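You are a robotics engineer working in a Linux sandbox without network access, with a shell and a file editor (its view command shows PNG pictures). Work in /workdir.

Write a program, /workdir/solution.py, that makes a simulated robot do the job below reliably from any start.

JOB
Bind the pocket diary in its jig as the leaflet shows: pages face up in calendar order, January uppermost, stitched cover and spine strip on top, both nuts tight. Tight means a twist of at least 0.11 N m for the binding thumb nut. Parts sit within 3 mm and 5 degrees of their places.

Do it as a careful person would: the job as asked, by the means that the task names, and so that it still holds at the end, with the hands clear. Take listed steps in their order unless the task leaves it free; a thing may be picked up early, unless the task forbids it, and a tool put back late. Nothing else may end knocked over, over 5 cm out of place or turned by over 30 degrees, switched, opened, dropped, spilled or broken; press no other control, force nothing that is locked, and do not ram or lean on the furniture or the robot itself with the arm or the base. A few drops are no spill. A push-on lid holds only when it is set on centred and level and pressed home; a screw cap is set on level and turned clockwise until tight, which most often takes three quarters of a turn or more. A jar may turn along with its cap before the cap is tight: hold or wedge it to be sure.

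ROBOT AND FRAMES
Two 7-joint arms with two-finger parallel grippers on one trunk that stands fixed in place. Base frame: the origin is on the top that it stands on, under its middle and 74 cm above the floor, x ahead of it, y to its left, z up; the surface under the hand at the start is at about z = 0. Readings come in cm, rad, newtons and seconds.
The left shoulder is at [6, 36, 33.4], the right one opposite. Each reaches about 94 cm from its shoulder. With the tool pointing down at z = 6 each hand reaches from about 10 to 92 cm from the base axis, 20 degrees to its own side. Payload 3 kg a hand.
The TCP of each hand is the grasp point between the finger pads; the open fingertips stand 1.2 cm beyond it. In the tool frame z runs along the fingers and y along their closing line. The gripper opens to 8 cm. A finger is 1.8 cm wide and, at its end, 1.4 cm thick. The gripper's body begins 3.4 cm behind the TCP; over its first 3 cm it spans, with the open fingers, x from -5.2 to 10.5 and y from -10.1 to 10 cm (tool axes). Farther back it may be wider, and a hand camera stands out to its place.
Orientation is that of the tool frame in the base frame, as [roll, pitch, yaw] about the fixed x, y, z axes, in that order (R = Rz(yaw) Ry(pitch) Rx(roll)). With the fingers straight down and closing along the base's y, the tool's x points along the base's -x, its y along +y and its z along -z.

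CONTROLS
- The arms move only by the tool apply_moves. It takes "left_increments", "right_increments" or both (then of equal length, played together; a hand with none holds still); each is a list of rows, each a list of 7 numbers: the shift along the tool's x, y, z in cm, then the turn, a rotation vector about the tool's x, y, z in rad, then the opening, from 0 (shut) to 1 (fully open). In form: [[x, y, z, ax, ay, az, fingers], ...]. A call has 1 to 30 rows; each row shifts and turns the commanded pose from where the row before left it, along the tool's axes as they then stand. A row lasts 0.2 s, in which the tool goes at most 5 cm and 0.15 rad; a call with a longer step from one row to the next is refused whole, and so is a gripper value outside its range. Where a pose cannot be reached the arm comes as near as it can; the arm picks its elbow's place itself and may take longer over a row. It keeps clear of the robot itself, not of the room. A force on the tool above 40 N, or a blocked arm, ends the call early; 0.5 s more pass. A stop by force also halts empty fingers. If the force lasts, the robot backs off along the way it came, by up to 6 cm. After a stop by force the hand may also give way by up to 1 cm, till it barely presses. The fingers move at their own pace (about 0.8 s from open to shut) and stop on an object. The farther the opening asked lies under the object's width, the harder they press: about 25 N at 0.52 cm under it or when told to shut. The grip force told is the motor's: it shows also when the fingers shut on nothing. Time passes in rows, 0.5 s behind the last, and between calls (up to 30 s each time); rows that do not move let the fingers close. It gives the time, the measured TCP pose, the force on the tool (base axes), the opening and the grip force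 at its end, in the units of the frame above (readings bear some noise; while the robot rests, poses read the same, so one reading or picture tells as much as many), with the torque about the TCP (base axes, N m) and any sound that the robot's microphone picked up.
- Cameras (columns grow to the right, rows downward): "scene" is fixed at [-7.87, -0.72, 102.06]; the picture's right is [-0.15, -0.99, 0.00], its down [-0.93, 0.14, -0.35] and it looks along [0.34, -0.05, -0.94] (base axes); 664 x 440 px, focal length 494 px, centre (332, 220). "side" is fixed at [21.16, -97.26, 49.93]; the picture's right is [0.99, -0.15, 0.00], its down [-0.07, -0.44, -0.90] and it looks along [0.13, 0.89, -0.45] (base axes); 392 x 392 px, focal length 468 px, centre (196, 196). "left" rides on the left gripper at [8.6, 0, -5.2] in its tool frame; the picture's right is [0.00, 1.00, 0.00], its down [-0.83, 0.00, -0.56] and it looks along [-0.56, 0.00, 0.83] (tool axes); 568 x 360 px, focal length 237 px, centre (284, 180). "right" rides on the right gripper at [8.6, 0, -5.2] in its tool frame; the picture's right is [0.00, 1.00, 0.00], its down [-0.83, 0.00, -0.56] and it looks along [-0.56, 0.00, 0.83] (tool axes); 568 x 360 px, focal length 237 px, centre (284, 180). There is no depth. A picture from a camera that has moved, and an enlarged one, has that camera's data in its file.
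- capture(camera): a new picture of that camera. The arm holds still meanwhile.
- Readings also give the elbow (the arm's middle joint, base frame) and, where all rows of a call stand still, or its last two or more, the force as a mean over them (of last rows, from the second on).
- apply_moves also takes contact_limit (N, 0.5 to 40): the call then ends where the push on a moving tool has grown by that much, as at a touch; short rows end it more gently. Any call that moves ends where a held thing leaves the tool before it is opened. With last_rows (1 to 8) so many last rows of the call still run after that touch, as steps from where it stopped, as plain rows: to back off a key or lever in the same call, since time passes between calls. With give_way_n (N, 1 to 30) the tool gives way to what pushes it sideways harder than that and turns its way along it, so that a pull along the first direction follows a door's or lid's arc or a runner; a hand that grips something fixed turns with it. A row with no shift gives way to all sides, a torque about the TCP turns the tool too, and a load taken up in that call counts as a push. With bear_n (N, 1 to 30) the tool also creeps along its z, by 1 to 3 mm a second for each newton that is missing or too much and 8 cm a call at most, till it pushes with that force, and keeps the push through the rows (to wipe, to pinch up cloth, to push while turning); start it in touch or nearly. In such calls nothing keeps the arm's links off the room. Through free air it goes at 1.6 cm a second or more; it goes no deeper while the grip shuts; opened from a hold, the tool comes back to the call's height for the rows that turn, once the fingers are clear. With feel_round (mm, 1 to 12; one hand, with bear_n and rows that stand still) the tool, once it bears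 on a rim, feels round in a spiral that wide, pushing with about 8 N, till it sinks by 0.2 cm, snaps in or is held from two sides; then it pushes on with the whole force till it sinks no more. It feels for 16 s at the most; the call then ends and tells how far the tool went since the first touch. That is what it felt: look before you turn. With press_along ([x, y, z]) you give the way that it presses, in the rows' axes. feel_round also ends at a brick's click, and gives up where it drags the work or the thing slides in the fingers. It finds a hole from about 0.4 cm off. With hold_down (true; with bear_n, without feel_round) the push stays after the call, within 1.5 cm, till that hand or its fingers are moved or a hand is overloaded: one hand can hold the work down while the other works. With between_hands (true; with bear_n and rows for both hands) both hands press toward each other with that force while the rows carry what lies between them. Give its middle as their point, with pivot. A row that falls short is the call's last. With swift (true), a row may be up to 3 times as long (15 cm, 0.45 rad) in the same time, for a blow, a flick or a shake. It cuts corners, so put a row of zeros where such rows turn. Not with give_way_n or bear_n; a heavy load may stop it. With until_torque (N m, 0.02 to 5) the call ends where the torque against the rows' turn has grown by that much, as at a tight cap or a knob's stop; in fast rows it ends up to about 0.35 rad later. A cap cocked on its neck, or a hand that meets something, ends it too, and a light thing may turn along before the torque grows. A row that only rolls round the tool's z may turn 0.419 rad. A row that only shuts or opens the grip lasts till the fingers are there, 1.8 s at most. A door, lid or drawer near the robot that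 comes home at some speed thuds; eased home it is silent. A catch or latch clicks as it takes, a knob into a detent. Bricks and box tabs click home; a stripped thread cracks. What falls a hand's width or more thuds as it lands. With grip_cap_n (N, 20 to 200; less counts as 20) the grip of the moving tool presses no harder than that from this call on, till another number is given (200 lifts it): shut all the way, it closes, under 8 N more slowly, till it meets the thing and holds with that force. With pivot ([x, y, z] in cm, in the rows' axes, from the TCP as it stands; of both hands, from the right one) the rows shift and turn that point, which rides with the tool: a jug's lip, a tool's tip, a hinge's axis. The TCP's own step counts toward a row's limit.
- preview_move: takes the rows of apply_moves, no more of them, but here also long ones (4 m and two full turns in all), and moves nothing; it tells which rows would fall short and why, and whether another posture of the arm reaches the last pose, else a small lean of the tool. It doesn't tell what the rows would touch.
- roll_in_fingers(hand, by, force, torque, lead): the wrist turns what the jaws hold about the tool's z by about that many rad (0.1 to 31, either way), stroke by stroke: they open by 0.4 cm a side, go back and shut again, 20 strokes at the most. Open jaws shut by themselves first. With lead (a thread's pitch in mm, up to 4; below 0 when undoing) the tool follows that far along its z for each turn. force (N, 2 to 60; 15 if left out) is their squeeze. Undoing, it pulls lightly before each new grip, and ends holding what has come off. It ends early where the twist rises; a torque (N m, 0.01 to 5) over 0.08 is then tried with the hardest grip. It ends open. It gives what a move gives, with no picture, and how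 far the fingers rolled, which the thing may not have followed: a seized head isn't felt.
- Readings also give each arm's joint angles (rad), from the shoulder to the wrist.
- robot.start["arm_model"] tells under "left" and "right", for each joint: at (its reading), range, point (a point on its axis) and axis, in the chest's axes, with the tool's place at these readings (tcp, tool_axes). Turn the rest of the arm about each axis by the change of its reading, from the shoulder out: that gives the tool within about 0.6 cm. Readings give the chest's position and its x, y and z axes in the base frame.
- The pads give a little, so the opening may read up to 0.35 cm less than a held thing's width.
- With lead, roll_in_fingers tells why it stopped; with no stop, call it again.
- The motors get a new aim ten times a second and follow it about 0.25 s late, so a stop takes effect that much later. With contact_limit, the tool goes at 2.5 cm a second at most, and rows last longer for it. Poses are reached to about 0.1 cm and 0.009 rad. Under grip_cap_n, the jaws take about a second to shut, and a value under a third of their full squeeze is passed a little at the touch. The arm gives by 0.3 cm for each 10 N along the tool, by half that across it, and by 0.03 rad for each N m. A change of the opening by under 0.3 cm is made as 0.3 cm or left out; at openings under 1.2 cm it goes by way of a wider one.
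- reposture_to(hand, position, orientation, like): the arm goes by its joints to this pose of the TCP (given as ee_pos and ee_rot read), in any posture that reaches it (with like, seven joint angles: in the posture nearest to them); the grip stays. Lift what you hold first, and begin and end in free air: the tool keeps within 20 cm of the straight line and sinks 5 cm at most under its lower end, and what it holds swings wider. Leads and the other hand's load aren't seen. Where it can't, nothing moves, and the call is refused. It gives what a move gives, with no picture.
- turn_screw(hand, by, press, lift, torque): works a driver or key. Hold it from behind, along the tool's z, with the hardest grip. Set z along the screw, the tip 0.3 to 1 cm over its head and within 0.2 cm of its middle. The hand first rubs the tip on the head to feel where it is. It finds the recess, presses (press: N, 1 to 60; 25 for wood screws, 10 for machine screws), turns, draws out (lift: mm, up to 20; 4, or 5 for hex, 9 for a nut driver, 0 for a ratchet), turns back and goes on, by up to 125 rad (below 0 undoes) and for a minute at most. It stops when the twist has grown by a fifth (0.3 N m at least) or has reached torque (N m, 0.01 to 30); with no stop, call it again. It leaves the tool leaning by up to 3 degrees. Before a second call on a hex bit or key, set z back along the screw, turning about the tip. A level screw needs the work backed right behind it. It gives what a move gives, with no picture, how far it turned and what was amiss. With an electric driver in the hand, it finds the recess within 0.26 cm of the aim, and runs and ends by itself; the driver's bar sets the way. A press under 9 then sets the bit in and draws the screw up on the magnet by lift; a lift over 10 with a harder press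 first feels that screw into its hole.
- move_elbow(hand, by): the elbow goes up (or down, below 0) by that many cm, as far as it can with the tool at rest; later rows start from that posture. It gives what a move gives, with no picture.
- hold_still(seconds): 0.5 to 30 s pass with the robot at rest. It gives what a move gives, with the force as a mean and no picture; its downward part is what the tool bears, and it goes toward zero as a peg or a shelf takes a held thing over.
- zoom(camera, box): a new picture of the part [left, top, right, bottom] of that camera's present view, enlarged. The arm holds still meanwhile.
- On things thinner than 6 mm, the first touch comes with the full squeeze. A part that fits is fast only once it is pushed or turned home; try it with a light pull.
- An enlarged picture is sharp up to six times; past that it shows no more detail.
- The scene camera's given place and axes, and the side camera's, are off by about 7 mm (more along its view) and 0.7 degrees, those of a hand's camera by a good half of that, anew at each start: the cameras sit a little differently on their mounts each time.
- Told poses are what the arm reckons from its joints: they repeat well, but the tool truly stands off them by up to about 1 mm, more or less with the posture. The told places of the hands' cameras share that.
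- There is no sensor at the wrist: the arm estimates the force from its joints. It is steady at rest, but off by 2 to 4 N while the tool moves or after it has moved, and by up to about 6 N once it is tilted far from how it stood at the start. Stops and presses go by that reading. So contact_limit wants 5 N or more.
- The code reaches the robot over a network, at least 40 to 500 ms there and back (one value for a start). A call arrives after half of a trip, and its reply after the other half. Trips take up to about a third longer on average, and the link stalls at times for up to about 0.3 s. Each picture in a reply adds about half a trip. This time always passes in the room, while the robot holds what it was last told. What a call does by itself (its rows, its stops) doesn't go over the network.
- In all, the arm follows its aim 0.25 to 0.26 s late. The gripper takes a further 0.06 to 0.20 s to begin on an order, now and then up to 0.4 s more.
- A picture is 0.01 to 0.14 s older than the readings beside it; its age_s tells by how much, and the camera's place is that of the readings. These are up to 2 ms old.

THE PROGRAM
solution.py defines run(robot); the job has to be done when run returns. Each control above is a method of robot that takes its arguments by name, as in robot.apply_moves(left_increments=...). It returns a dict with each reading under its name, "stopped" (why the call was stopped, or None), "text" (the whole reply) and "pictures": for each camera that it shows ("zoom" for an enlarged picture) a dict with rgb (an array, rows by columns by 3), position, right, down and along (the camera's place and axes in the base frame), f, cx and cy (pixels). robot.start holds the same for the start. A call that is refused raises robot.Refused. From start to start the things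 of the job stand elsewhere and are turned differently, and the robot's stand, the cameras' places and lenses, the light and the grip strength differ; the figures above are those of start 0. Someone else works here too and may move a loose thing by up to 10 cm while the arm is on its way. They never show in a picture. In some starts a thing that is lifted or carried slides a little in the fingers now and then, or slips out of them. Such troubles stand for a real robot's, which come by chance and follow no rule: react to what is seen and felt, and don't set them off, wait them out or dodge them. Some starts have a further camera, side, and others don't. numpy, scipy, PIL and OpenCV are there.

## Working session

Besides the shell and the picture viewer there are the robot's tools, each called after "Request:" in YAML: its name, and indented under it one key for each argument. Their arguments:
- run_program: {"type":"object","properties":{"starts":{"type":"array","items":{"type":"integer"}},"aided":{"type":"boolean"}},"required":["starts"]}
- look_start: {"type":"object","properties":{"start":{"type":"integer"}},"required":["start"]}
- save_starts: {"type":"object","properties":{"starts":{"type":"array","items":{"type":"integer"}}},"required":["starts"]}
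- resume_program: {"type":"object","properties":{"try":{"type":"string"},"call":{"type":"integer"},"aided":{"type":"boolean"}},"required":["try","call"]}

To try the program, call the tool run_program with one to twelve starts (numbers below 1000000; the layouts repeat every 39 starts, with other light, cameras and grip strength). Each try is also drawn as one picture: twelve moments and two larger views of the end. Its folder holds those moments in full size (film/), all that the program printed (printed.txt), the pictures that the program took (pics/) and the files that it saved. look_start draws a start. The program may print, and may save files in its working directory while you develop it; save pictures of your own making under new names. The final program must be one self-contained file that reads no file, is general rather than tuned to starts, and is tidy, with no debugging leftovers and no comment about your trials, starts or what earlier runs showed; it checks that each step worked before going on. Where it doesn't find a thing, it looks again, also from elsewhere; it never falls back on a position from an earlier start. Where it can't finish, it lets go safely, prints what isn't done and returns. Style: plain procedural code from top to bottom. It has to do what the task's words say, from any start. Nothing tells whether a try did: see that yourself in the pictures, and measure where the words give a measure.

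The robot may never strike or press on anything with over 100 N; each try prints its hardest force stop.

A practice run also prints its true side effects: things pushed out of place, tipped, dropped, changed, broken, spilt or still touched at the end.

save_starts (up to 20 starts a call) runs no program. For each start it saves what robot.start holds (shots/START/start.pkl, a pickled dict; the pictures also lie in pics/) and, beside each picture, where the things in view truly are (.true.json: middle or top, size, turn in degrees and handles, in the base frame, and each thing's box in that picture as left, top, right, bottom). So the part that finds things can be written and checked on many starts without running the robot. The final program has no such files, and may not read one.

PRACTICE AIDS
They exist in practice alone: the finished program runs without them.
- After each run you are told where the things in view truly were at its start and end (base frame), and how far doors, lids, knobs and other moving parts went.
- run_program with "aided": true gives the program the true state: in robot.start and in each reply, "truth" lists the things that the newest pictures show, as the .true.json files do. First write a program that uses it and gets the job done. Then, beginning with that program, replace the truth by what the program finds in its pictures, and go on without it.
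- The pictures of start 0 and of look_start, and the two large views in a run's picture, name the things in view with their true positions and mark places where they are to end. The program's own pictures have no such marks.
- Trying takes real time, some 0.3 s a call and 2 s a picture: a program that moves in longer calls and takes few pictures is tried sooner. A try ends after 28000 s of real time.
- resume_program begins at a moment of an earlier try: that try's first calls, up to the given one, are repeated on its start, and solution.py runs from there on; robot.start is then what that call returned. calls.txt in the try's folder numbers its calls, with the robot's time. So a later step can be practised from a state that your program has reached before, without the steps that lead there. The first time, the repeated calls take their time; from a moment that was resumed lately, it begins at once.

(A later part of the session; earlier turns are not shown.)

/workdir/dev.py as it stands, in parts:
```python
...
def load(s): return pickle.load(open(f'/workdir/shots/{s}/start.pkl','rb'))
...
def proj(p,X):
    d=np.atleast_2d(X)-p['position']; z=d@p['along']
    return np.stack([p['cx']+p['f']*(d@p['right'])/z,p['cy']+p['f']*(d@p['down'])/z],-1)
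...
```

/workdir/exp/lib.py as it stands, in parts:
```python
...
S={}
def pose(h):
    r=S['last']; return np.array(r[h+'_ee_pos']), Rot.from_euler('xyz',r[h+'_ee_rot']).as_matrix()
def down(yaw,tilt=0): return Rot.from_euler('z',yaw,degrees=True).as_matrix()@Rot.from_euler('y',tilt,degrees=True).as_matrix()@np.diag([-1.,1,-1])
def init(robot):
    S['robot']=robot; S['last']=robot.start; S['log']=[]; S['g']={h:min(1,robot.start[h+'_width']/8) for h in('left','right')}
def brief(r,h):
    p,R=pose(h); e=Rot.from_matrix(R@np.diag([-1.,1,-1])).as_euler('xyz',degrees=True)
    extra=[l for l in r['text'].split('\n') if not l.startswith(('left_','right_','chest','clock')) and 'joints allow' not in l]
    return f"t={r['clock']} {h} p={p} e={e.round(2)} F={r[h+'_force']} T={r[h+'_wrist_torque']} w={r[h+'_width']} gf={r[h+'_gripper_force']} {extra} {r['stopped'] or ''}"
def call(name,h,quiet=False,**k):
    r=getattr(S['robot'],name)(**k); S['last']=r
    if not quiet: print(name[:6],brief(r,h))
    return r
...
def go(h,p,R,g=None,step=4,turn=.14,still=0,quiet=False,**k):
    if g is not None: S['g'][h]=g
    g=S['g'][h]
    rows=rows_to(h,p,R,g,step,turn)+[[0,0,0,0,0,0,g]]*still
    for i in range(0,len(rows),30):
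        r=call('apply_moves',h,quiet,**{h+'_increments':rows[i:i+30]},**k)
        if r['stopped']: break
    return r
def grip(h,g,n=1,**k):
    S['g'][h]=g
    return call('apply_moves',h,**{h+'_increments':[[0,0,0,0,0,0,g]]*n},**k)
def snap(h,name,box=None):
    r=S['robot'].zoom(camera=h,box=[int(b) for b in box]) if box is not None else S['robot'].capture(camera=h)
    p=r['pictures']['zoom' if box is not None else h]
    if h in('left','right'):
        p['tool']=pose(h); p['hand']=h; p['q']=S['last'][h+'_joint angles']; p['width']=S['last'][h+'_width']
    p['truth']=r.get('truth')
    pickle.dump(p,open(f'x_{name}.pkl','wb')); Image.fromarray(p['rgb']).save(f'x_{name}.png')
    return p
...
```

```bash
cd /workdir; cat exp/e5.py; cat exp/kin.py; cat dev.py; cat grid.py
```

```text
HARD=[(1, 'purp', [22.1, -38.6, 2.2], 2.0, [30.6, -14.4]), (2, 'bind', [6.2, -12.9, 0.6], 142.0, [29.2, -3.9]), (2, 'bind', [21.8, -36.8, 0.6], 143.0, [29.2, -3.9]), (3, 'oran', [28.4, 40.4, 2.2], 6.0, [32.1, 15.4]), (3, 'yell', [29.3, 31.4, 2.2], 6.0, [32.1, 15.4]), (4, 'oran', [18.6, 25.3, 2.2], 17.0, [31.5, 5.5]), (4, 'bind', [9.4, -23.1, 0.6], 82.0, [31.5, 5.5]), (5, 'bind', [28.9, -35.1, 0.6], 23.0, [30.9, 5.1]), (5, 'bind', [12.6, -2.4, 0.6], -50.0, [30.9, 5.1]), (6, 'bind', [16.9, -33.8, 0.6], 14.0, [30.1, 0.0]), (7, 'oran', [26.1, 29.3, 2.2], 16.0, [31.0, 4.9]), (7, 'bind', [27.6, -36.2, 1.2], 139.0, [31.0, 4.9]), (8, 'bind', [28.8, -37.3, 0.6], 222.0, [31.0, 5.2]), (8, 'bind', [23.7, -33.6, 0.6], 226.0, [31.0, 5.2]), (10, 'bind', [22.3, -35.5, 0.6], -30.0, [31.9, -2.9]), (10, 'bind', [12.9, -1.6, 0.6], -18.0, [31.9, -2.9]), (11, 'oran', [28.0, 28.8, 2.2], 12.0, [32.5, 5.0]), (12, 'oran', [26.5, 30.2, 2.2], -4.0, [31.1, 3.5]), (12, 'bind', [16.6, -24.8, 0.6], 39.0, [31.1, 3.5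]), (13, 'purp', [29.2, -28.5, 2.2], 0.0, [31.9, -4.5]), (13, 'bind', [4.7, -19.7, 0.6], 198.0, [31.9, -4.5]), (14, 'oran', [10.1, 22.3, 2.2], 7.0, [28.4, 0.9]), (14, 'bind', [8.7, -19.7, 0.6], 129.0, [28.4, 0.9]), (14, 'bind', [11.2, -24.1, 0.6], 170.0, [28.4, 0.9]), (16, 'oran', [29.9, 39.1, 2.2], -28.0, [32.2, 10.1]), (16, 'yell', [25.8, 31.1, 2.2], -28.0, [32.2, 10.1]), (16, 'bind', [26.8, -30.3, 0.6], -47.0, [32.2, 10.1]), (17, 'bind', [13.4, -2.5, 0.6], 85.0, [31.0, -1.3]), (18, 'oran', [22.5, 30.9, 2.2], 2.0, [31.9, 10.6]), (18, 'bind', [20.1, -28.3, 0.6], 70.0, [31.9, 10.6]), (19, 'oran', [23.2, 31.1, 2.2], -5.0, [30.4, 5.1]), (20, 'bind', [6.2, -22.6, 0.6], 102.0, [31.2, 4.6]), (21, 'bind', [29.1, -43.3, 0.9], 102.0, [32.1, -4.2]), (22, 'bind', [21.1, -50.5, 0.6], 48.0, [30.6, -5.9]), (23, 'bind', [28.5, -40.0, 0.6], 27.0, [26.6, 0.7]), (23, 'bind', [2.4, -21.4, 0.6], 24.0, [26.6, 0.7]), (24, 'bind', [13.2, -18.1, 0.6], 114.0, [31.6, 0.1]), (25, 'oran', [27.3, 30.0, 2.2], -12.0, [31.1, 6.2]), (25, 'bind', [8.8, -20.6, 0.6], -77.0, [31.1, 6.2]), (27, 'yell', [26.9, 35.1, 2.2], -25.0, [31.6, 16.0]), (27, 'bind', [6.6, -15.4, 0.6], 185.0, [31.6, 16.0]), (28, 'purp', [23.2, -45.2, 2.2], -7.0, [32.6, -25.4]), (28, 'stit', [24.3, -36.3, 2.2], -7.0, [32.6, -25.4]), (28, 'bind', [14.0, -52.7, 0.6], 221.0, [32.6, -25.4]), (29, 'purp', [24.0, -49.2, 2.2], 3.0, [32.2, -25.5]), (29, 'stit', [23.6, -40.3, 2.2], 3.0, [32.2, -25.5]), (29, 'bind', [10.2, -55.7, 0.6], 36.0, [32.2, -25.5]), (30, 'bind', [8.4, -1.6, 0.6], 141.0, [31.6, -6.1]), (31, 'bind', [11.1, -24.5, 0.6], 27.0, [31.9, -5.6]), (31, 'bind', [28.0, -34.1, 0.6], 72.0, [31.9, -5.6]), (32, 'oran', [25.5, 33.4, 2.2], 27.0, [32.4, 10.6]), (32, 'bind', [28.2, -29.6, 0.6], 235.0, [32.4, 10.6]), (33, 'purp', [25.4, -47.9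, 2.2], -3.0, [31.4, -26.8]), (33, 'stit', [25.8, -39.0, 2.2], -3.0, [31.4, -26.8]), (33, 'bind', [11.9, -54.1, 0.6], 154.0, [31.4, -26.8]), (34, 'bind', [26.5, -31.5, 0.9], -53.0, [32.2, 4.5]), (36, 'oran', [28.9, 34.0, 2.2], -30.0, [31.5, 5.4]), (36, 'bind', [27.8, -33.9, 0.9], -21.0, [31.5, 5.4]), (37, 'oran', [27.4, 28.6, 2.2], 13.0, [30.2, 3.8]), (37, 'bind', [10.5, 0.0, 0.6], 221.0, [30.2, 3.8])]
BASE={'left':np.array([6,36.]),'right':np.array([6,-36.])}; SG={'left':-1,'right':1}
def az(h,p): return np.degrees(np.arctan2(p[1]-BASE[h][1],p[0]-BASE[h][0]))
def unwrap(h,p,yaw): return az(h,p)+SG[h]*((SG[h]*(yaw-az(h,p))+135)%360-135)
def route(h,a,b,step=12,turn=60):
    a=np.array(a,float);b=np.array(b,float); n=int(max(np.linalg.norm(b[:3]-a[:3])/step,abs(b[3]-a[3])/turn))+1
    ra,rb=[np.linalg.norm(v[:2]-BASE[h]) for v in(a,b)]; out=[]
    for i in range(1,n+1):
        v=a+(b-a)*i/n; r=np.linalg.norm(v[:2]-BASE[h]); least=min(34,ra+(rb-ra)*i/n+10*np.sin(np.pi*i/n)) if min(ra,rb)>0 else 0
        if r<least: v[:2]=BASE[h]+(v[:2]-BASE[h])*least/r
        out.append(v)
    return out
def chain(h,way):
    p0,R0=pose(h); rows=[]; a=[*p0,-SG[h]*75,0]
    for w in way:
        w=[*w[:3],unwrap(h,w,w[3]),w[4]]
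        for v in route(h,a,w,18,90):
            p,R=v[:3],down(v[3],v[4]); rows.append([float(x) for x in list(R0.T@(p-p0))+list(Rot.from_matrix(R0.T@R).as_rotvec())+[1]]); p0,R0=p,R
        a=w
    try: return S['robot'].preview_move(**{h+'_increments':rows})['text']
    except S['robot'].Refused as e: return str(e)
def run(robot):
    init(robot)
    for h in('left','right'):
        sg=-SG[h]
        r=call('reposture_to',h,hand=h,position=[19,sg*84,36],orientation=[float(v) for v in Rot.from_matrix(down(sg*75)).as_euler('xyz')],like=[-1.3,0,0,2.1,0,1.1,0]); print(r[h+'_joint angles'])
    snap('scene','scene')
    for s,n,c,y,J in HARD:
        out=[]
        for h in('left','right'):
            r=np.linalg.norm(np.array(c[:2])-BASE[h])
            if r>84: continue
            for tilt in(0,15,28,40):
                ok=[]
                for yaw in(range(-180,180,45) if n=='bind' else(y,y+180)):
                    if n!='bind' and tilt==40: continue
                    z=c[2]+.8; R=down(yaw,tilt); up=np.array(c[:2]+[z])-R[:,2]*6
                    out_=BASE[h]+(up[:2]-BASE[h])*max(1,38/np.linalg.norm(up[:2]-BASE[h])) if r<36 else up[:2]+[12,0]
                    t=chain(h,[[*out_,14,yaw,tilt],[*up,yaw,tilt],[*c[:2],z,yaw,tilt],[*up,yaw,tilt],[*out_,10,yaw,tilt]])
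                    if 'every row' in t: ok.append(int(yaw))
                out.append(f'{h[0]}{tilt}:{ok}' if ok else '')
                if len(ok)>2 or(ok and n!='bind'): break
        print(s,n,c,*[o for o in out if o])
    h='left'
    go(h,[40,36,25],down(0));go(h,[35,14,12],down(0))
    for i in range(14):
        d=[0,0,.02,.02,.02,.02,.02,.02,.02,-.02,-.02,-.02,-.02,-.02][i]
        call('apply_moves',h,left_increments=[[0,d,0,0,0,0,1]])
        p=zoomat(h,'s%d'%i,[34,15.4,5],6); print('   cam',p['position'],p['right'],p['along'])
ARM={}
def frame(p,R=np.eye(3)):
    T=np.eye(4); T[:3,:3]=R; T[:3,3]=p; return T
def build_arm(start,hand):
    m=start['arm_model'][hand]
    P=np.array(m['point'])+start['chest position']; A=np.array(m['axis']); A/=np.linalg.norm(A,axis=1)[:,None]
    tool=frame(np.array(m['tcp'])+start['chest position'],Rot.from_matrix(np.array(m['tool_axes']).T).as_matrix())
    sh,el,wr=P[1],P[3],P[4]; up=(P[2]-sh)/np.linalg.norm(P[2]-sh); fore=A[4]*np.sign(A[4]@(wr-el)); foot=sh*[1,1,0]
    balls=[(0,foot+[0,0,4],7.5),(0,foot+[-7,0,4],9)]+[(0,foot+[0,0,z],6.2) for z in(13,20,27)]
    balls+=[(1,sh+k*A[1],6.3) for k in(-6.5,0,6.5)]+[(2,sh+k*up,6) for k in(10,17,24)]
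    balls+=[(3,el+k*A[3],6) for k in(-5.5,0,5.5)]+[(4,wr-k*fore,6) for k in(33,26,19)]
    balls+=[(5,wr-11*fore+k*A[5],4.5) for k in(-4.5,4.5)]+[(5,wr+k*A[5],5.2) for k in(-5,5)]
    balls+=[(7,(tool@[x,y,z,1])[:3],r) for x,y,z,r in[(0,0,-26,4.6),(0,0,-20,4.8),(0,0,-14,4.6),(0,-7,-6.5,3.6),(0,0,-6.5,3.6),(0,7,-6.5,3.6),(8.3,0,-5.8,2.5),(0,0,-1,2)]]
    ARM[hand]=dict(at=np.array(m['at']),lim=np.array(m['range']).T,P=P,A=A,tool=tool,link=np.array([b[0] for b in balls]),C=np.array([b[1] for b in balls]),r=np.array([b[2] for b in balls]))
def links(hand,Q):
    a=ARM[hand]; Q=np.atleast_2d(Q); F=[np.tile(np.eye(4),(len(Q),1,1))]
    for j in range(7):
        M=F[0].copy(); M[:,:3,:3]=Rot.from_rotvec(np.outer(Q[:,j]-a['at'][j],a['A'][j])).as_matrix(); M[:,:3,3]=a['P'][j]-M[:,:3,:3]@a['P'][j]
        F.append(F[-1]@M)
    return np.stack(F,1)
def ik(hand,T,Q,steps=40):
    a=ARM[hand]; Q=np.array(Q,float); lo,hi=a['lim']
    for _ in range(steps):
        F=links(hand,Q); tool=F[:,7]@a['tool']
        e=np.c_[T[...,:3,3]-tool[:,:3,3],12.5*np.cross(tool[:,:3,:3],T[...,:3,:3],axis=-2).sum(-1)]
        ax=np.einsum('njab,jb->nja',F[:,:7,:3,:3],a['A']); pt=np.einsum('njab,jb->nja',F[:,:7,:3,:3],a['P'])+F[:,:7,:3,3]
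        J=np.concatenate([np.cross(ax,tool[:,None,:3,3]-pt),25*ax],2)
        for _ in range(2):
            dq=(J@np.linalg.solve(J.transpose(0,2,1)@J+2*np.eye(6),e[...,None]))[...,0]
            J=J*~(((Q<=lo+.021)&(dq<0))|((Q>=hi-.021)&(dq>0)))[...,None]
        Q=np.clip(Q+dq/np.maximum(1,np.abs(dq).max(1,keepdims=True)/.5),lo+.02,hi-.02)
    return Q,(np.linalg.norm(e,axis=1)<.1)&(np.abs(tool-T).max((1,2))<.2)
def balls(hand,Q):
    a=ARM[hand]; F=links(hand,Q)[:,a['link']]
    return np.einsum('nkab,kb->nka',F[...,:3,:3],a['C'])+F[...,:3,3]
MAST=np.array([[0,0,3,5],[0,0,8,4]]+[[x,0,12,3] for x in(4.5,0,-5,-10)]+[[-.18*(z-12),0,z,2.5] for z in range(16,100,5)])
def clearance(hand,Q,other_q):
    a=ARM[hand]; C=balls(hand,Q); oh='left' if hand=='right' else 'right'
    def gap(X,r,Y,s): return (np.linalg.norm(X[:,:,None]-Y[...,None,:,:],axis=-1)-r[:,None]-s).min((1,2))
    far=a['link']>=5; near=a['link']<=2; mv=a['link']>=2
    return np.minimum.reduce([gap(C[:,far],a['r'][far],C[:,near],a['r'][near]),gap(C[:,mv],a['r'][mv],balls(oh,other_q)[0],ARM[oh]['r']),gap(C[:,mv],a['r'][mv],MAST[:,:3],MAST[:,3])])
def postures(hand,T,other_q,n=150):
    lo,hi=ARM[hand]['lim']; Q,ok=ik(hand,T,np.random.default_rng(0).uniform(lo,hi,(n,7)))
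    Q=Q[ok]
    if not len(Q): return Q,np.array([]),np.array([])
    return Q,clearance(hand,Q,other_q),np.minimum(Q-lo,hi-Q).min(1)
import json,glob,pickle,numpy as np,cv2
from PIL import Image
def load(s): return pickle.load(open(f'/workdir/shots/{s}/start.pkl','rb'))
def truth(s):
    T={}
    for f in glob.glob(f'/workdir/shots/{s}/pics/*.true.json'):
        for t in json.load(open(f))['things']:
            T[(t['name'],tuple(t['centre']))]=t
    return list(T.values())
def pic(path):
    d=json.load(open(path.replace('.png','.json')))
    for k in ('position','right','down','along'): d[k]=np.array(d[k])
    d['rgb']=np.array(Image.open(path).convert('RGB')); return d
def proj(p,X):
    d=np.atleast_2d(X)-p['position']; z=d@p['along']
    return np.stack([p['cx']+p['f']*(d@p['right'])/z,p['cy']+p['f']*(d@p['down'])/z],-1)
def sheet(ims,out,cols):
    h=max(i.shape[0] for i in ims);w=max(i.shape[1] for i in ims)
    rows=(len(ims)+cols-1)//cols
    W=np.zeros((rows*h,cols*w,3),np.uint8)
    for k,i in enumerate(ims): W[(k//cols)*h:(k//cols)*h+i.shape[0],(k%cols)*w:(k%cols)*w+i.shape[1]]=i
    Image.fromarray(W).save(out)
import sys
from PIL import Image
def grid(files,out,cols=2,scale=1):
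    ims=[Image.open(f).convert('RGB') for f in files]
    if scale!=1: ims=[i.resize((int(i.width*scale),int(i.height*scale)),Image.LANCZOS) for i in ims]
    w=max(i.width for i in ims);h=max(i.height for i in ims)
    rows=(len(ims)+cols-1)//cols
    W=Image.new('RGB',(w*cols,h*rows))
    for k,i in enumerate(ims): W.paste(i,((k%cols)*w,(k//cols)*h))
    W.save(out)
if __name__=='__main__':
    grid(sys.argv[4:],sys.argv[1],int(sys.argv[2]),float(sys.argv[3]))
```

View /workdir/runs/008_start0/x_scene.png

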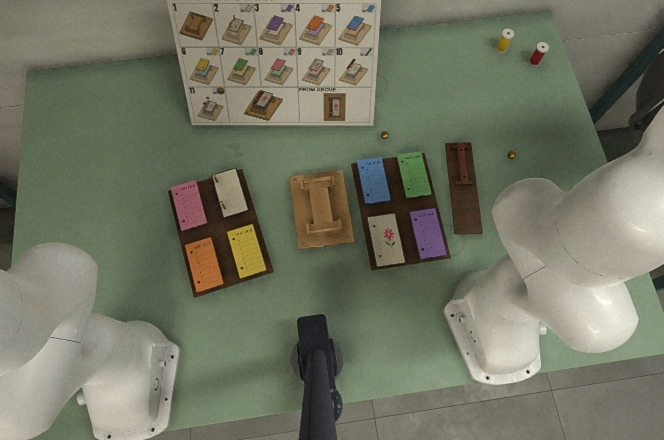

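View /workdir/runs/008_start0/x_s0.png

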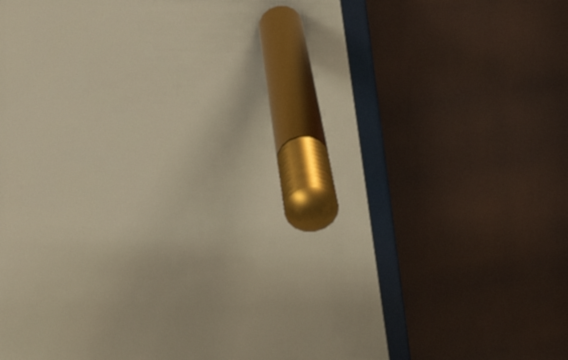

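```bash
cd /workdir; cat > /tmp/a.py <<'E'
import pickle,numpy as np,cv2
from dev import *
P=[pickle.load(open(f'runs/008_start0/x_s{i}.pkl','rb')) for i in range(14)]
g0=cv2.cvtColor(P[0]['rgb'],cv2.COLOR_RGB2GRAY).astype(np.float32)
X=np.array([34,15.4,5.])
for p in P:
    g=cv2.cvtColor(p['rgb'],cv2.COLOR_RGB2GRAY).astype(np.float32)
    u0=proj(P[0],X)[0]; u=proj(p,X)[0]
    x,y=int(u0[0]),int(u0[1])
    t=g0[y-60:y+60,x-50:x+50]
    m=cv2.matchTemplate(g,t,cv2.TM_CCOEFF_NORMED); j,i=np.unravel_index(m.argmax(),m.shape)
    print(p['position'],(u-u0).round(1),(i-(x-50),j-(y-60)),m.max().round(3),p['f'],p['age_s'] if 'age_s' in p else None)
print(P[0].keys())
E
python /tmp/a.py 2>&1 || PYTHONPATH=/workdir python /tmp/a.py; cat shots/0/pics/*scene*.true.json | head -c 2500
```

```text
[26.35 14.13 17.31] [0. 0.] (np.int64(0), np.int64(0)) 1.0 1416.2 0.048
[26.34 14.08 17.3 ] [-1.8  1.1] (np.int64(0), np.int64(1)) 0.998 1416.2 0.032
[26.34 14.08 17.3 ] [-1.8  1.1] (np.int64(0), np.int64(1)) 0.998 1416.2 0.043
[26.34 14.08 17.3 ] [-1.8  1.1] (np.int64(0), np.int64(1)) 0.998 1416.2 0.027
[26.35 14.13 17.28] [-0.4  1.6] (np.int64(0), np.int64(0)) 0.998 1416.2 0.038
[26.35 14.13 17.28] [-0.5  1.6] (np.int64(0), np.int64(0)) 0.998 1416.2 0.039
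[26.35 14.13 17.28] [-0.5  1.6] (np.int64(0), np.int64(0)) 0.997 1416.2 0.049
[26.35 14.13 17.28] [-0.5  1.7] (np.int64(0), np.int64(0)) 0.997 1416.2 0.047
[26.37 14.23 17.29] [ 1.5 -0.4] (np.int64(2), np.int64(-1)) 0.995 1416.2 0.051
[26.37 14.23 17.29] [ 1.5 -0.4] (np.int64(2), np.int64(-1)) 0.996 1416.2 0.026
[26.37 14.23 17.29] [ 1.5 -0.4] (np.int64(2), np.int64(-1)) 0.994 1416.2 0.026
[26.36 14.14 17.31] [ 1.6 -0.8] (np.int64(3), np.int64(0)) 0.998 1421.2 0.047
[26.36 14.14 17.31] [ 1.6 -0.8] (np.int64(3), np.int64(0)) 0.998 1421.2 0.028
[26.36 14.14 17.31] [ 1.6 -0.8] (np.int64(3), np.int64(0)) 0.998 1421.2 0.019
dict_keys(['position', 'right', 'down', 'along', 'f', 'cx', 'cy', 'age_s', 'rgb', 'tool', 'hand', 'q', 'width', 'truth'])
{"time_s": 0.0, "things": [{"name": "back cover", "centre": [37.4, 14.1, 4.1], "size": [5.8, 10.8, 4.2], "yaw": -80.0, "tilt": 0, "foot_top_z": [2.0, 6.2], "box": [211, 168, 249, 219]}, {"name": "purple page block", "centre": [22.3, -26.4, 2.2], "size": [5.5, 10.4, 0.4], "yaw": -89.0, "tilt": 0, "foot_top_z": [2.0, 2.4], "box": [410, 208, 446, 259]}, {"name": "orange page block", "centre": [22.2, 20.5, 2.2], "size": [5.5, 10.4, 0.4], "yaw": -80.0, "tilt": 0, "foot_top_z": [2.0, 2.4], "box": [185, 237, 224, 292]}, {"name": "blue page block", "centre": [35.9, -17.2, 2.2], "size": [5.5, 10.4, 0.4], "yaw": -89.0, "tilt": 0, "foot_top_z": [2.0, 2.4], "box": [357, 157, 391, 204]}, {"name": "yellow page block", "centre": [23.9, 11.6, 2.2], "size": [5.5, 10.4, 0.4], "yaw": -80.0, "tilt": 0, "foot_top_z": [2.0, 2.4], "box": [227, 224, 266, 278]}, {"name": "green page block", "centre": [36.1, -26.2, 2.2], "size": [5.5, 10.4, 0.4], "yaw": -89.0, "tilt": 0, "foot_top_z": [2.0, 2.4], "box": [397, 151, 431, 198]}, {"name": "pink page block", "centre":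 [35.8, 23.0, 2.2], "size": [5.5, 10.4, 0.4], "yaw": -80.0, "tilt": 0, "foot_top_z": [2.0, 2.4], "box": [171, 180, 207, 231]}, {"name": "stitched front cover", "centre": [22.1, -17.4, 2.2], "size": [5.8, 10.8, 0.3], "yaw": -89.0, "tilt": 0, "foot_top_z": [2.0, 2.3], "box": [368, 214, 405, 267]}, {"name": "spine strip", "centre": [37.3, -37.5, 1.8], "size": [1.5, 10.0, 0.4], "yaw": -97.0, "tilt": 0, "foot_top_z": [1.6, 2.0], "box": [457, 143, 468, 185]}, {"name": "binding thumb nut", "centre": [47.4, -21.9, 0.6], "size": [1.8, 1.8, 1.2], "yaw": -172.0, "tilt": 0, "foot_top_z": [0.0, 1.3], "box": [381, 131, 389, 139]}, {"name": "binding thumb nut", "centre": [38.3, -49.5, 0.6], "size": [1.8, 1.8, 1.2], "yaw": -27.0, "tilt": 0, "foot_top_z": [0.0, 1.3], "box": [507, 151, 516, 159]}, {"name": "strip rest", "centre": [32.3, -36.9, 0.8], "size": [6.0, 22.0, 1.6], "yaw": -97.0, "tilt": 0, "foot_top_z": [0.0, 1.6], "box": [445, 142, 483, 235]}, {"name": "leaflet", "centre": [63.0, -0.4, 13.3], "size": [42.0, 19.3, 26.5], "yaw": -98.0, "tilt": 0, "foot_top_z": [0.0, 26.5], "box": [172, 0, 381, 126]}, {"name": "gathering board", "centre": [29.1, -21.8, 1.0], "size": [17.0, 25.0, 2.0], "yaw": -89.0, "tilt": 0, "foot_top_z": [0.0, 2.0], "box": [351, 153, 451, 271]}, {"name": "cotton reel", "centre": [67.6, -55.0, 2.8], "size": [2.8, 2.7, 5.6], "yaw": -90.0, "tilt": 0, "foot_top_z": [0.0, 5.6], "box": [495, 41, 509, 54]}, {"name": "cott
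```

```bash
cd /workdir; cat > exp/e6.py <<'E'
J=np.array([31.76,-4.99]); BED=2.75
def settle(h,p,R,n=3,tol=.04):
    for i in range(n):
        p0,R0=pose(h)
        if np.linalg.norm(p0-p)<tol and Rot.from_matrix(R0.T@R).magnitude()<.005: break
        go(h,p,R,still=1,quiet=True)
    print('  settled',brief(S['last'],h))
def dz(h,d,step=.5,**k):
    p,R=pose(h); n=int(abs(d)/step)+1
    return call('apply_moves',h,**{h+'_increments':[[*map(float,R.T@[0,0,d/n]),0,0,0,S['g'][h]]]*n},**k)
def show(h,name):
    p=snap(h,name)
    for t in p['truth'] or []:
        if np.linalg.norm(np.array(t['centre'][:2])-J)<6: print('     ',t['name'],t['centre'],t['yaw'],t['tilt'])
def run(robot):
    init(robot)
    T={t['name'].split()[0]:t for t in robot.start['truth']}
    h='right'; go(h,[40,-50,25],down(0))
    top=BED
    for name,th in[('back',.3),('purple',.4),('orange',.4)]:
        t=T[name]; c=np.array(t['centre'][:2]); yaw=t['yaw']+90; h='left' if c[1]>J[1] else 'right'
        print('=====',name,h)
        go(h,[*c,14],down(yaw),g=.9); go(h,[*c,6],down(yaw)); settle(h,np.array([*c,6]),down(yaw))
        show(h,name+'0')
        go(h,[*c,2.9],down(yaw),step=1); settle(h,np.array([*c,2.9]),down(yaw))
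        grip(h,0); show(h,name+'1')
        go(h,[*c,12],down(yaw),step=2); show(h,name+'2')
        z=BED+4.2+.9+.5 if name!='back' else 6
        go(h,[*J,12],down(0)); go(h,[*J,z],down(0),step=1); settle(h,np.array([*J,z]),down(0))
        show(h,name+'3')
        goal=top+(1.3 if name!='back' else .8)
        dz(h,goal-z,step=.25,contact_limit=8); show(h,name+'4')
        grip(h,.9); dz(h,6,step=1); show(h,name+'5')
        top+=th
        go(h,[35,30 if h=='left' else -40,16],down(0))
E
cat exp/lib.py exp/e6.py > solution.py
```

```text
(no output)
```

Request:
run_program:
  starts: [0]
  aided: true

```text
start 0: the program ran to its end; ended at 104 s after 77 calls; force stops 0; side effects: none; picture: runs/009_start0/film.png
truly, at the start (base frame, cm): back cover middle [37.4, 14.1, 4.1], turned -80.0 degrees; purple page block middle [22.3, -26.4, 2.2], turned -89.0 degrees; orange page block middle [22.2, 20.5, 2.2], turned -80.0 degrees; blue page block middle [35.9, -17.2, 2.2], turned -89.0 degrees; yellow page block middle [23.9, 11.6, 2.2], turned -80.0 degrees; green page block middle [36.1, -26.2, 2.2], turned -89.0 degrees; pink page block middle [35.8, 23.0, 2.2], turned -80.0 degrees; stitched front cover middle [22.1, -17.4, 2.2], turned -89.0 degrees; spine strip middle [37.3, -37.5, 1.8], turned -97.0 degrees; binding thumb nut middle [47.4, -21.9, 0.6], turned -172.0 degrees; binding thumb nut middle [38.3, -49.5, 0.6], turned -27.0 degrees; strip rest middle [32.3, -36.9, 0.8], turned -97.0 degrees; leaflet middle [63.0, -0.4, 13.3], turned -98.0 degrees; gathering board middle [29.1, -21.8, 1.0], turned -89.0 degrees; cotton reel middle [67.6, -55.0, 2.8], turned -90.0 degrees; cotton reel middle [62.6, -62.0, 2.8],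 turned -90.0 degrees
truly, at the end (base frame, cm): back cover middle [31.6, -5.0, 4.7], turned -90.0 degrees; purple page block middle [22.3, -26.4, 2.2], turned -89.0 degrees; orange page block middle [22.2, 20.5, 2.2], turned -80.0 degrees; blue page block middle [35.9, -17.2, 2.2], turned -89.0 degrees; yellow page block middle [23.9, 11.6, 2.2], turned -80.0 degrees; green page block middle [36.1, -26.2, 2.2], turned -89.0 degrees; pink page block middle [35.8, 23.0, 2.2], turned -80.0 degrees; stitched front cover middle [22.1, -17.4, 2.2], turned -89.0 degrees; spine strip middle [37.3, -37.5, 1.8], turned -97.0 degrees; binding thumb nut middle [47.4, -21.9, 0.6], turned -172.0 degrees; binding thumb nut middle [38.3, -49.5, 0.6], turned -27.0 degrees; strip rest middle [32.3, -36.9, 0.8], turned -97.0 degrees; gathering board middle [29.8, 17.2, 1.0], turned -80.0 degrees; gathering board middle [29.1, -21.8, 1.0], turned -89.0 degrees; cotton reel middle [67.6, -55.0, 2.8], turned -90.0 degrees; leaflet middle [63.0, -0.4, 13.3], turned -98.0 degrees
is at the shoulder); short by 3.0 cm and 0.017 rad)'] 
  settled t=72.8 left p=[28.84 24.8  14.89] e=[0.38 0.69 5.08] F=[1.7, 2.1, -0.4] T=[-0.13, 0.28, -0.2] w=7.19 gf=0.0 ['left hand out of reach, approached as far as the arm can: row 1 (row 1: joint 2, 4 at its end (1 is at the shoulder); short by 2.9 cm and 0.017 rad)'] 
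      back cover [31.6, -5.0, 4.7] -90.0 0
apply_ t=74.4 left p=[28.82 24.7  14.75] e=[0.38 0.69 5.08] F=[1.0, 1.9, -0.8] T=[-0.13, 0.2, -0.2] w=7.19 gf=0.2 ['left hand out of reach, approached as far as the arm can: row 1 (row 1: joint 2, 4 at its end (1 is at the shoulder); short by 0.8 cm and 0.0 rad)'] 
  settled t=77.3 left p=[28.51 24.3  14.3 ] e=[0.49 1.2  5.19] F=[0.8, -0.2, -0.2] T=[0.1, 0.13, -0.12] w=7.19 gf=0.1 ['left hand out of reach, approached as far as the arm can: row 1 (row 1: joint 2, 4 at its end (1 is at the shoulder); short by 3.2 cm and 0.017 rad)'] 
apply_ t=79.2 left p=[28.51 24.29 14.31] e=[0.49 1.2  5.08] F=[0.7, -0.2, -0.2] T=[0.1, 0.13, -0.11] w=0.0 gf=19.6 [] 
      back cover [31.6, -5.0, 4.7] -90.0 0
apply_ t=80.7 left p=[28.36 24.11 14.4 ] e=[0.49 1.2  5.59] F=[1.3, 0.3, -0.7] T=[0.03, 0.16, -0.15] w=0.0 gf=19.3 ['left hand out of reach, approached as far as the arm can: row 1 (row 1: joint 2, 4 at its end (1 is at the shoulder); short by 1.7 cm and 0.017 rad)'] 
      back cover [31.6, -5.0, 4.7] -90.0 0
apply_ t=82.8 left p=[29.69 12.72 13.39] e=[0.49 0.8  3.19] F=[1.4, 1.1, -0.3] T=[0.0, 0.12, -0.11] w=0.0 gf=19.6 ["left hand out of reach, approached as far as the arm can: row 4 (row 4: the arm would meet the robot's body; short by 3.2 cm and 0.017 rad)"] 
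apply_ t=88.1 left p=[31.74 -4.94  8.3 ] e=[0.09 0.23 0.38] F=[0.9, 1.1, -0.8] T=[-0.08, 0.15, 0.0] w=0.0 gf=19.7 [] 
  settled t=91.6 left p=[31.74 -4.95  8.33] e=[-0.09 -0.29 -0.09] F=[1.3, 0.2, -1.5] T=[0.08, 0.14, -0.06] w=0.0 gf=19.6 [] 
      back cover [31.6, -5.0, 4.7] -90.0 0
apply_ t=95.9 left p=[31.78 -5.02  4.7 ] e=[ 0.03 -0.4  -0.21] F=[1.2, 0.3, 0.4] T=[-0.01, -0.06, -0.09] w=0.0 gf=19.8 [] 
      back cover [31.6, -5.0, 4.7] -90.0 0
apply_ t=98.1 left p=[31.77 -5.01  4.71] e=[-0.09 -0.34 -0.21] F=[1.2, 0.3, 0.5] T=[-0.03, -0.05, -0.08] w=7.16 gf=0.1 [] 
apply_ t=100.3 left p=[31.83 -4.96 10.74] e=[-0.09 -0.34 -0.09] F=[1.5, 0.0, -0.9] T=[0.04, 0.03, -0.1] w=7.16 gf=0.1 [] 
      back cover [31.6, -5.0, 4.7] -90.0 0
apply_ t=103.5 left p=[34.86 29.93 16.07] e=[0.03 0.11 0.21] F=[0.7, 0.1, -1.3] T=[0.02, 0.09, 0.02] w=7.16 gf=0.1 []
```

```bash
cd /workdir; cut -c1-330 runs/009_start0/printed.txt | head -48; python grid.py view/a.png 3 1 runs/009_start0/x_back{0,1,2,3,4,5}.png
```

```text
apply_ t=1.7 right p=[ 39.95 -49.98  25.04] e=[ 0.09 -0.11  0.09] F=[0.3, -0.2, 2.1] T=[0.15, 0.2, -0.05] w=8.0 gf=0.0 [] 
===== back left
apply_ t=3.9 left p=[37.3  14.11 13.99] e=[-0.03  0.   10.18] F=[1.2, 0.6, 1.6] T=[0.04, 0.07, 0.01] w=7.19 gf=0.2 [] 
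apply_ t=5.1 left p=[37.43 14.11  6.  ] e=[ 0.09  0.11 10.  ] F=[1.8, 0.6, 1.0] T=[0.04, 0.19, 0.01] w=7.19 gf=0.1 [] 
  settled t=5.1 left p=[37.43 14.11  6.  ] e=[ 0.09  0.11 10.  ] F=[1.8, 0.6, 1.0] T=[0.04, 0.19, 0.01] w=7.19 gf=0.1 [] 
apply_ t=7.3 left p=[37.42 14.1   2.94] e=[-0.03  0.11 10.06] F=[-0.1, 1.2, -0.7] T=[-0.01, 0.05, 0.07] w=7.19 gf=0.0 [] 
  settled t=11.0 left p=[37.45 14.14  2.93] e=[-0.03  0.11 10.06] F=[1.0, -0.4, -0.7] T=[0.17, 0.15, 0.05] w=7.19 gf=0.0 [] 
apply_ t=12.8 left p=[37.44 14.14  2.92] e=[-0.03  0.11 10.06] F=[1.3, -0.7, -0.5] T=[0.19, 0.17, 0.04] w=5.71 gf=24.7 [] 
apply_ t=15.2 left p=[37.36 14.08 11.97] e=[ 0.09  0.11 10.06] F=[0.4, 0.9, -2.1] T=[-0.01, 0.14, -0.06] w=5.71 gf=25.4 [] 
apply_ t=17.5 left p=[31.78 -5.01 12.05] e=[-0.09  0.06  0.09] F=[0.7, 1.5, 0.1] T=[-0.08, 0.14, -0.1] w=5.71 gf=25.0 [] 
apply_ t=19.7 left p=[31.81 -5.02  5.96] e=[-0.09  0.06  0.09] F=[0.8, 0.6, 0.8] T=[-0.02, 0.04, -0.01] w=5.71 gf=25.0 [] 
  settled t=23.4 left p=[31.69 -4.96  5.93] e=[-0.21 -0.4   0.09] F=[-0.1, -0.3, 0.6] T=[0.12, -0.12, -0.01] w=5.71 gf=24.9 [] 
      back cover [31.7, -5.0, 7.1] -90.0 0
apply_ t=26.6 left p=[31.68 -5.03  3.78] e=[-0.44 -0.86  0.09] F=[-1.2, 0.7, 4.5] T=[0.07, -0.1, 0.04] w=5.71 gf=25.2 [] 
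      back cover [31.6, -5.0, 5.0] -90.0 2
apply_ t=28.8 left p=[31.64 -5.04  3.73] e=[-0.44 -0.8  -0.03] F=[0.9, 0.9, 0.3] T=[0.07, 0.13, 0.04] w=7.19 gf=0.0 [] 
apply_ t=30.9 left p=[31.75 -4.96  9.58] e=[-0.32 -0.34 -0.02] F=[0.1, 0.9, -1.0] T=[0.04, -0.04, -0.02] w=7.19 gf=0.0 [] 
      back cover [31.6, -5.0, 4.7] -90.0 0
apply_ t=34.3 left p=[34.95 29.94 16.09] e=[ 0.09 -0.11 -0.03] F=[1.2, 0.0, -1.3] T=[0.03, 0.13, -0.01] w=7.19 gf=0.1 [] 
===== purple right
apply_ t=37.0 right p=[ 31.63 -38.8   19.85] e=[0.21 0.   0.44] F=[-0.4, -1.0, 1.6] T=[0.12, -0.04, 0.03] w=7.19 gf=0.0 ["right hand out of reach, approached as far as the arm can: row 4 (row 4: the arm would meet the robot's body; short by 0.9 cm and 0.0 rad)"] 
apply_ t=38.1 right p=[ 31.62 -38.83  19.86] e=[0.09 0.11 0.44] F=[-0.5, -0.9, 1.6] T=[0.11, -0.02, 0.03] w=7.19 gf=0.1 ["right hand out of reach, approached as far as the arm can: row 1 (row 1: the arm would meet the robot's body; short by 3.5 cm and 0.0 rad)"] 
  settled t=41.0 right p=[ 31.62 -38.83  19.86] e=[0.09 0.11 0.44] F=[-0.5, -0.9, 1.5] T=[0.09, -0.05, 0.02] w=7.19 gf=0.1 ["right hand out of reach, approached as far as the arm can: row 1 (row 1: the arm would meet the robot's body; short by 3.5 cm and 0.0 rad)"] 
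      back cover [31.6, -5.0, 4.7] -90.0 0
apply_ t=42.5 right p=[ 31.62 -38.83  19.86] e=[0.09 0.11 0.44] F=[-0.6, -0.9, 1.5] T=[0.1, -0.04, 0.02] w=7.19 gf=0.0 ["right hand out of reach, approached as far as the arm can: row 1 (row 1: the arm would meet the robot's body; short by 1.0 cm and 0.0 rad)"] 
  settled t=45.4 right p=[ 31.62 -38.83  19.86] e=[0.09 0.11 0.44] F=[-0.5, -0.9, 1.5] T=[0.11, -0.04, 0.03] w=7.19 gf=0.0 ["right hand out of reach, approached as far as the arm can: row 1 (row 1: the arm would meet the robot's body; short by 3.8 cm and 0.0 rad)"] 
apply_ t=47.0 right p=[ 31.62 -38.83  19.85] e=[0.09 0.11 0.44] F=[-0.5, -1.0, 1.6] T=[0.1, -0.03, 0.03] w=0.0 gf=19.9 [] 
      back cover [31.6, -5.0, 4.7] -90.0 0
apply_ t=48.5 right p=[ 31.62 -38.83  19.86] e=[0.09 0.11 0.44] F=[-0.6, -1.0, 1.5] T=[0.11, -0.04, 0.03] w=0.0 gf=19.5 ["right hand out of reach, approached as far as the arm can: row 1 (row 1: the arm would meet the robot's body; short by 1.9 cm and 0.0 rad)"] 
      back cover [31.6, -5.0, 4.7] -90.0 0
apply_ t=50.1 right p=[ 31.63 -38.72  19.86] e=[0.09 0.11 0.44] F=[-0.5, -0.3, 1.6] T=[-0.01, -0.05, -0.06] w=0.0 gf=19.5 ["right hand out of reach, approached as far as the arm can: row 1 (row 1: the arm would meet the robot's body; short by 3.7 cm and 0.0 rad)"] 
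apply_ t=51.0 right p=[ 31.63 -38.72  19.86] e=[0.09 0.11 0.44] F=[-0.5, -0.2, 1.5] T=[-0.01, -0.05, -0.04] w=0.0 gf=19.6 ["right hand out of reach, approached as far as the arm can: row 1 (row 1: the arm would meet the robot's body; short by 1.0 cm and 0.0 rad)"] 
apply_ t=52.0 right p=[ 31.63 -38.72  19.86] e=[0.09 0.11 0.44] F=[-0.5, -0.2, 1.6] T=[-0.03, -0.05, -0.04] w=0.0 gf=19.5 ["right hand out of reach, approached as far as the arm can: row 1 (row 1: the arm would meet the robot's body; short by 1.0 cm and 0.0 rad)"] 
  settled t=55.0 right p=[ 31.63 -38.72  19.86] e=[0.09 0.11 0.44] F=[-0.5, -0.3, 1.4] T=[-0.01, -0.05, -0.05] w=0.0 gf=20.0 ["right hand out of reach, approached as far as the arm can: row 1 (row 1: the arm would meet the robot's body; short by 4.0 cm and 0.0 rad)"] 
      back cover [31.6, -5.0, 4.7] -90.0 0
apply_ t=59.8 right p=[ 31.63 -38.72  19.86] e=[0.09 0.11 0.44] F=[-0.5, -0.2, 1.5] T=[-0.02, -0.06, -0.05] w=0.0 gf=19.5 [] 
      back cover [31.6, -5.0, 4.7] -90.0 0
apply_ t=61.9 right p=[ 31.63 -38.72  19.85] e=[0.09 0.11 0.44] F=[-0.5, -0.2, 1.5] T=[-0.02, -0.04, -0.05] w=7.19 gf=0.0 [] 
apply_ t=64.1 right p=[ 31.62 -38.72  25.79] e=[0.21 0.11 0.44] F=[-0.6, -1.3, 0.6] T=[0.11, -0.05, -0.06] w=7.19 gf=0.0 [] 
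      back cover [31.6, -5.0, 4.7] -90.0 0
apply_ t=66.4 right p=[ 35.08 -40.03  16.07] e=[0.09 0.   0.02] F=[-0.4, -0.3, 2.1] T=[-0.14, -0.03, 0.03] w=7.19 gf=0.1 [] 
===== orange left
apply_ t=68.9 left p=[29.29 25.42 15.19] e=[0.32 0.17 4.62] F=[0.5, 1.6, -0.5] T=[0.02, 0.11, -0.2] w=7.19 gf=0.1 ['left hand out of reach, approached as far as the arm can: row 3 (row 3: joint 2, 4 at its end (1 is at the shoulder); short by 2.3 cm and 0.017 rad)'] 
apply_ t=69.9 left p=[29.15 25.25 15.17] e=[0.32 0.17 4.62] F=[0.5, 1.1, -0.5] T=[0.12, 0.12, -0.2] w=7.19 gf=0.0 ['left hand out of reach, approached as far as the arm can: row 1 (row 1: joint 2, 4 at its end (1 is at the shoulder); short by 3.0 cm and 0.017 rad)'] 
  settled t=72.8 left p=[28.84 24.8  14.89] e=[0.38 0.69 5.08] F=[1.7, 2.1, -0.4] T=[-0.13, 0.28, -0.2] w=7.19 gf=0.0 ['left hand out of reach, approached as far as the arm can: row 1 (row 1: joint 2, 4 at its end (1 is at the shoulder); short by 2.9 cm and 0.017 rad)'] 
      back cover [31.6, -5.0, 4.7] -90.0 0
apply_ t=74.4 left p=[28.82 24.7  14.75] e=[0.38 0.69 5.08] F=[1.0, 1.9, -0.8] T=[-0.13, 0.2, -0.2] w=7.19 gf=0.2 ['left hand out of reach, approached as far as the arm can: row 1 (row 1: joint 2, 4 at its end (1 is at the shoulder); short by 0.8 cm and 0.0 rad)'] 
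  settled t=77.3 left p=[28.51 24.3  14.3 ] e=[0.49 1.2  5.19] F=[0.8, -0.2, -0.2] T=[0.1, 0.13, -0.12] w=7.19 gf=0.1 ['left hand out of reach, approached as far as the arm can: row 1 (row 1: joint 2, 4 at its end (1 is at the shoulder); short by 3.2 cm and 0.017 rad)'] 
```

View /workdir/view/a.png

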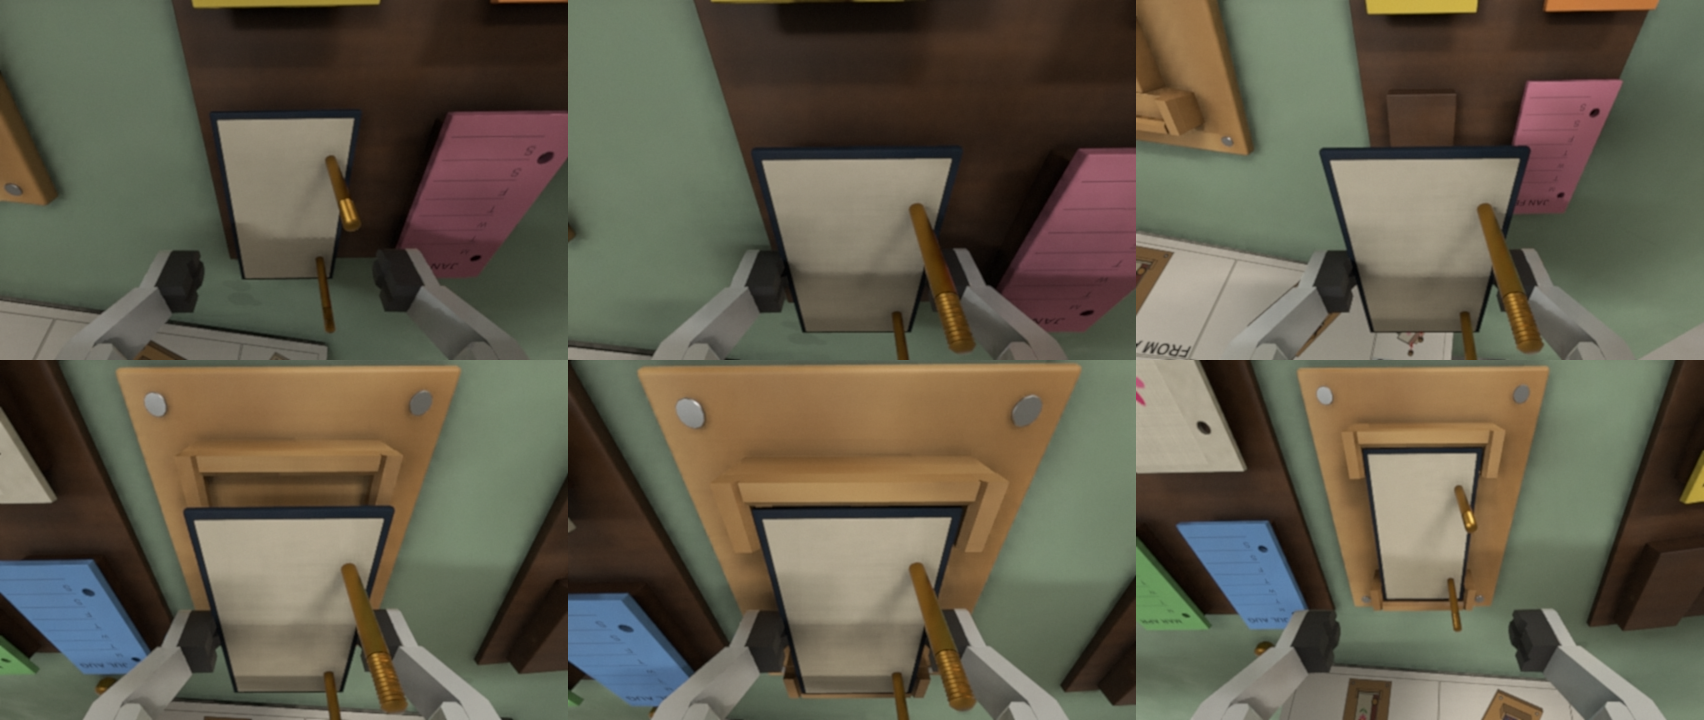

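```bash
cd /workdir; cat > exp/e6.py <<'E'
J=np.array([31.62,-4.99]); BED=2.6
BASE={'left':np.array([6,36.]),'right':np.array([6,-36.])}
def settle(h,p,R,n=3,tol=.06):
    for i in range(n):
        p0,R0=pose(h)
        if np.linalg.norm(p0-p)<tol and Rot.from_matrix(R0.T@R).magnitude()<.007: break
        go(h,p,R,still=1,quiet=True)
    print('  settled',brief(S['last'],h))
def dz(h,d,step=.5,**k):
    p,R=pose(h); n=int(abs(d)/step)+1
    return call('apply_moves',h,**{h+'_increments':[[*map(float,R.T@[0,0,d/n]),0,0,0,S['g'][h]]]*n},**k)
def show(h,name,only=''):
    p=snap(h,name)
    for t in p['truth'] or []:
        if np.linalg.norm(np.array(t['centre'][:2])-J)<6 and only in t['name']: print('     ',t['name'],t['centre'],t['yaw'],t['tilt'])
def park(h):
    sg=1 if h=='left' else -1
    p,R=pose(h)
    go(h,[40,sg*36,24],down(0),quiet=True)
    call('reposture_to',h,True,hand=h,position=[19,sg*84,36],orientation=[float(v) for v in Rot.from_matrix(down(sg*75)).as_euler('xyz')],like=[-1.3,0,0,2.1,0,1.1,0])
def use(h):
    if S.get('h')==h: return
    if S.get('h'): park(S['h'])
    sg=1 if h=='left' else -1
    S['h']=h; go(h,[36,sg*60,28],down(sg*30),quiet=True); go(h,[40,sg*30,18],down(0),quiet=True);go(h,[*J,14],down(0),quiet=True)
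def run(robot):
    init(robot)
    T={t['name'].split()[0]:t for t in robot.start['truth']}
    park('left'); park('right')
    top=BED
    for name,th,h in[('back',.3,'left'),('purple',.4,'left'),('orange',.4,'right'),('blue',.4,'left'),('yellow',.4,'left'),('green',.4,'left'),('pink',.4,'right'),('stitched',.3,'left'),('spine',.4,'left')]:
        t=T[name]; c=np.array(t['centre'][:2]); yaw=t['yaw']+90; z0=t['foot_top_z'][0]
        print('=====',name,h); use(h)
        go(h,[*c,12],down(yaw),g=.9,quiet=True); go(h,[*c,6],down(yaw),quiet=True)
        show(h,name+'0',name)
        go(h,[*c,z0+.9],down(yaw),step=1,quiet=True); settle(h,np.array([*c,z0+.9]),down(yaw))
        grip(h,0); show(h,name+'1',name)
        go(h,[*c,12],down(yaw),step=2,quiet=True); show(h,name+'2',name)
        z=BED+4.2+.9+.5 if name!='back' else 6
        A=J+([0,1.95] if name=='spine' else 0)
        go(h,[*A,12],down(0),quiet=True); go(h,[*A,z],down(0),step=1,quiet=True); settle(h,np.array([*A,z]),down(0))
        show(h,name+'3',name)
        goal=top+(1.3 if name!='back' else .8)
        dz(h,goal-z,step=.25,contact_limit=8); show(h,name+'4',name)
        grip(h,.9); dz(h,6,step=1,quiet=True); show(h,name+'5')
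        top+=th
        go(h,[*J,14],down(0),quiet=True)
E
cat exp/lib.py exp/e6.py > solution.py
```

```text
(no output)
```

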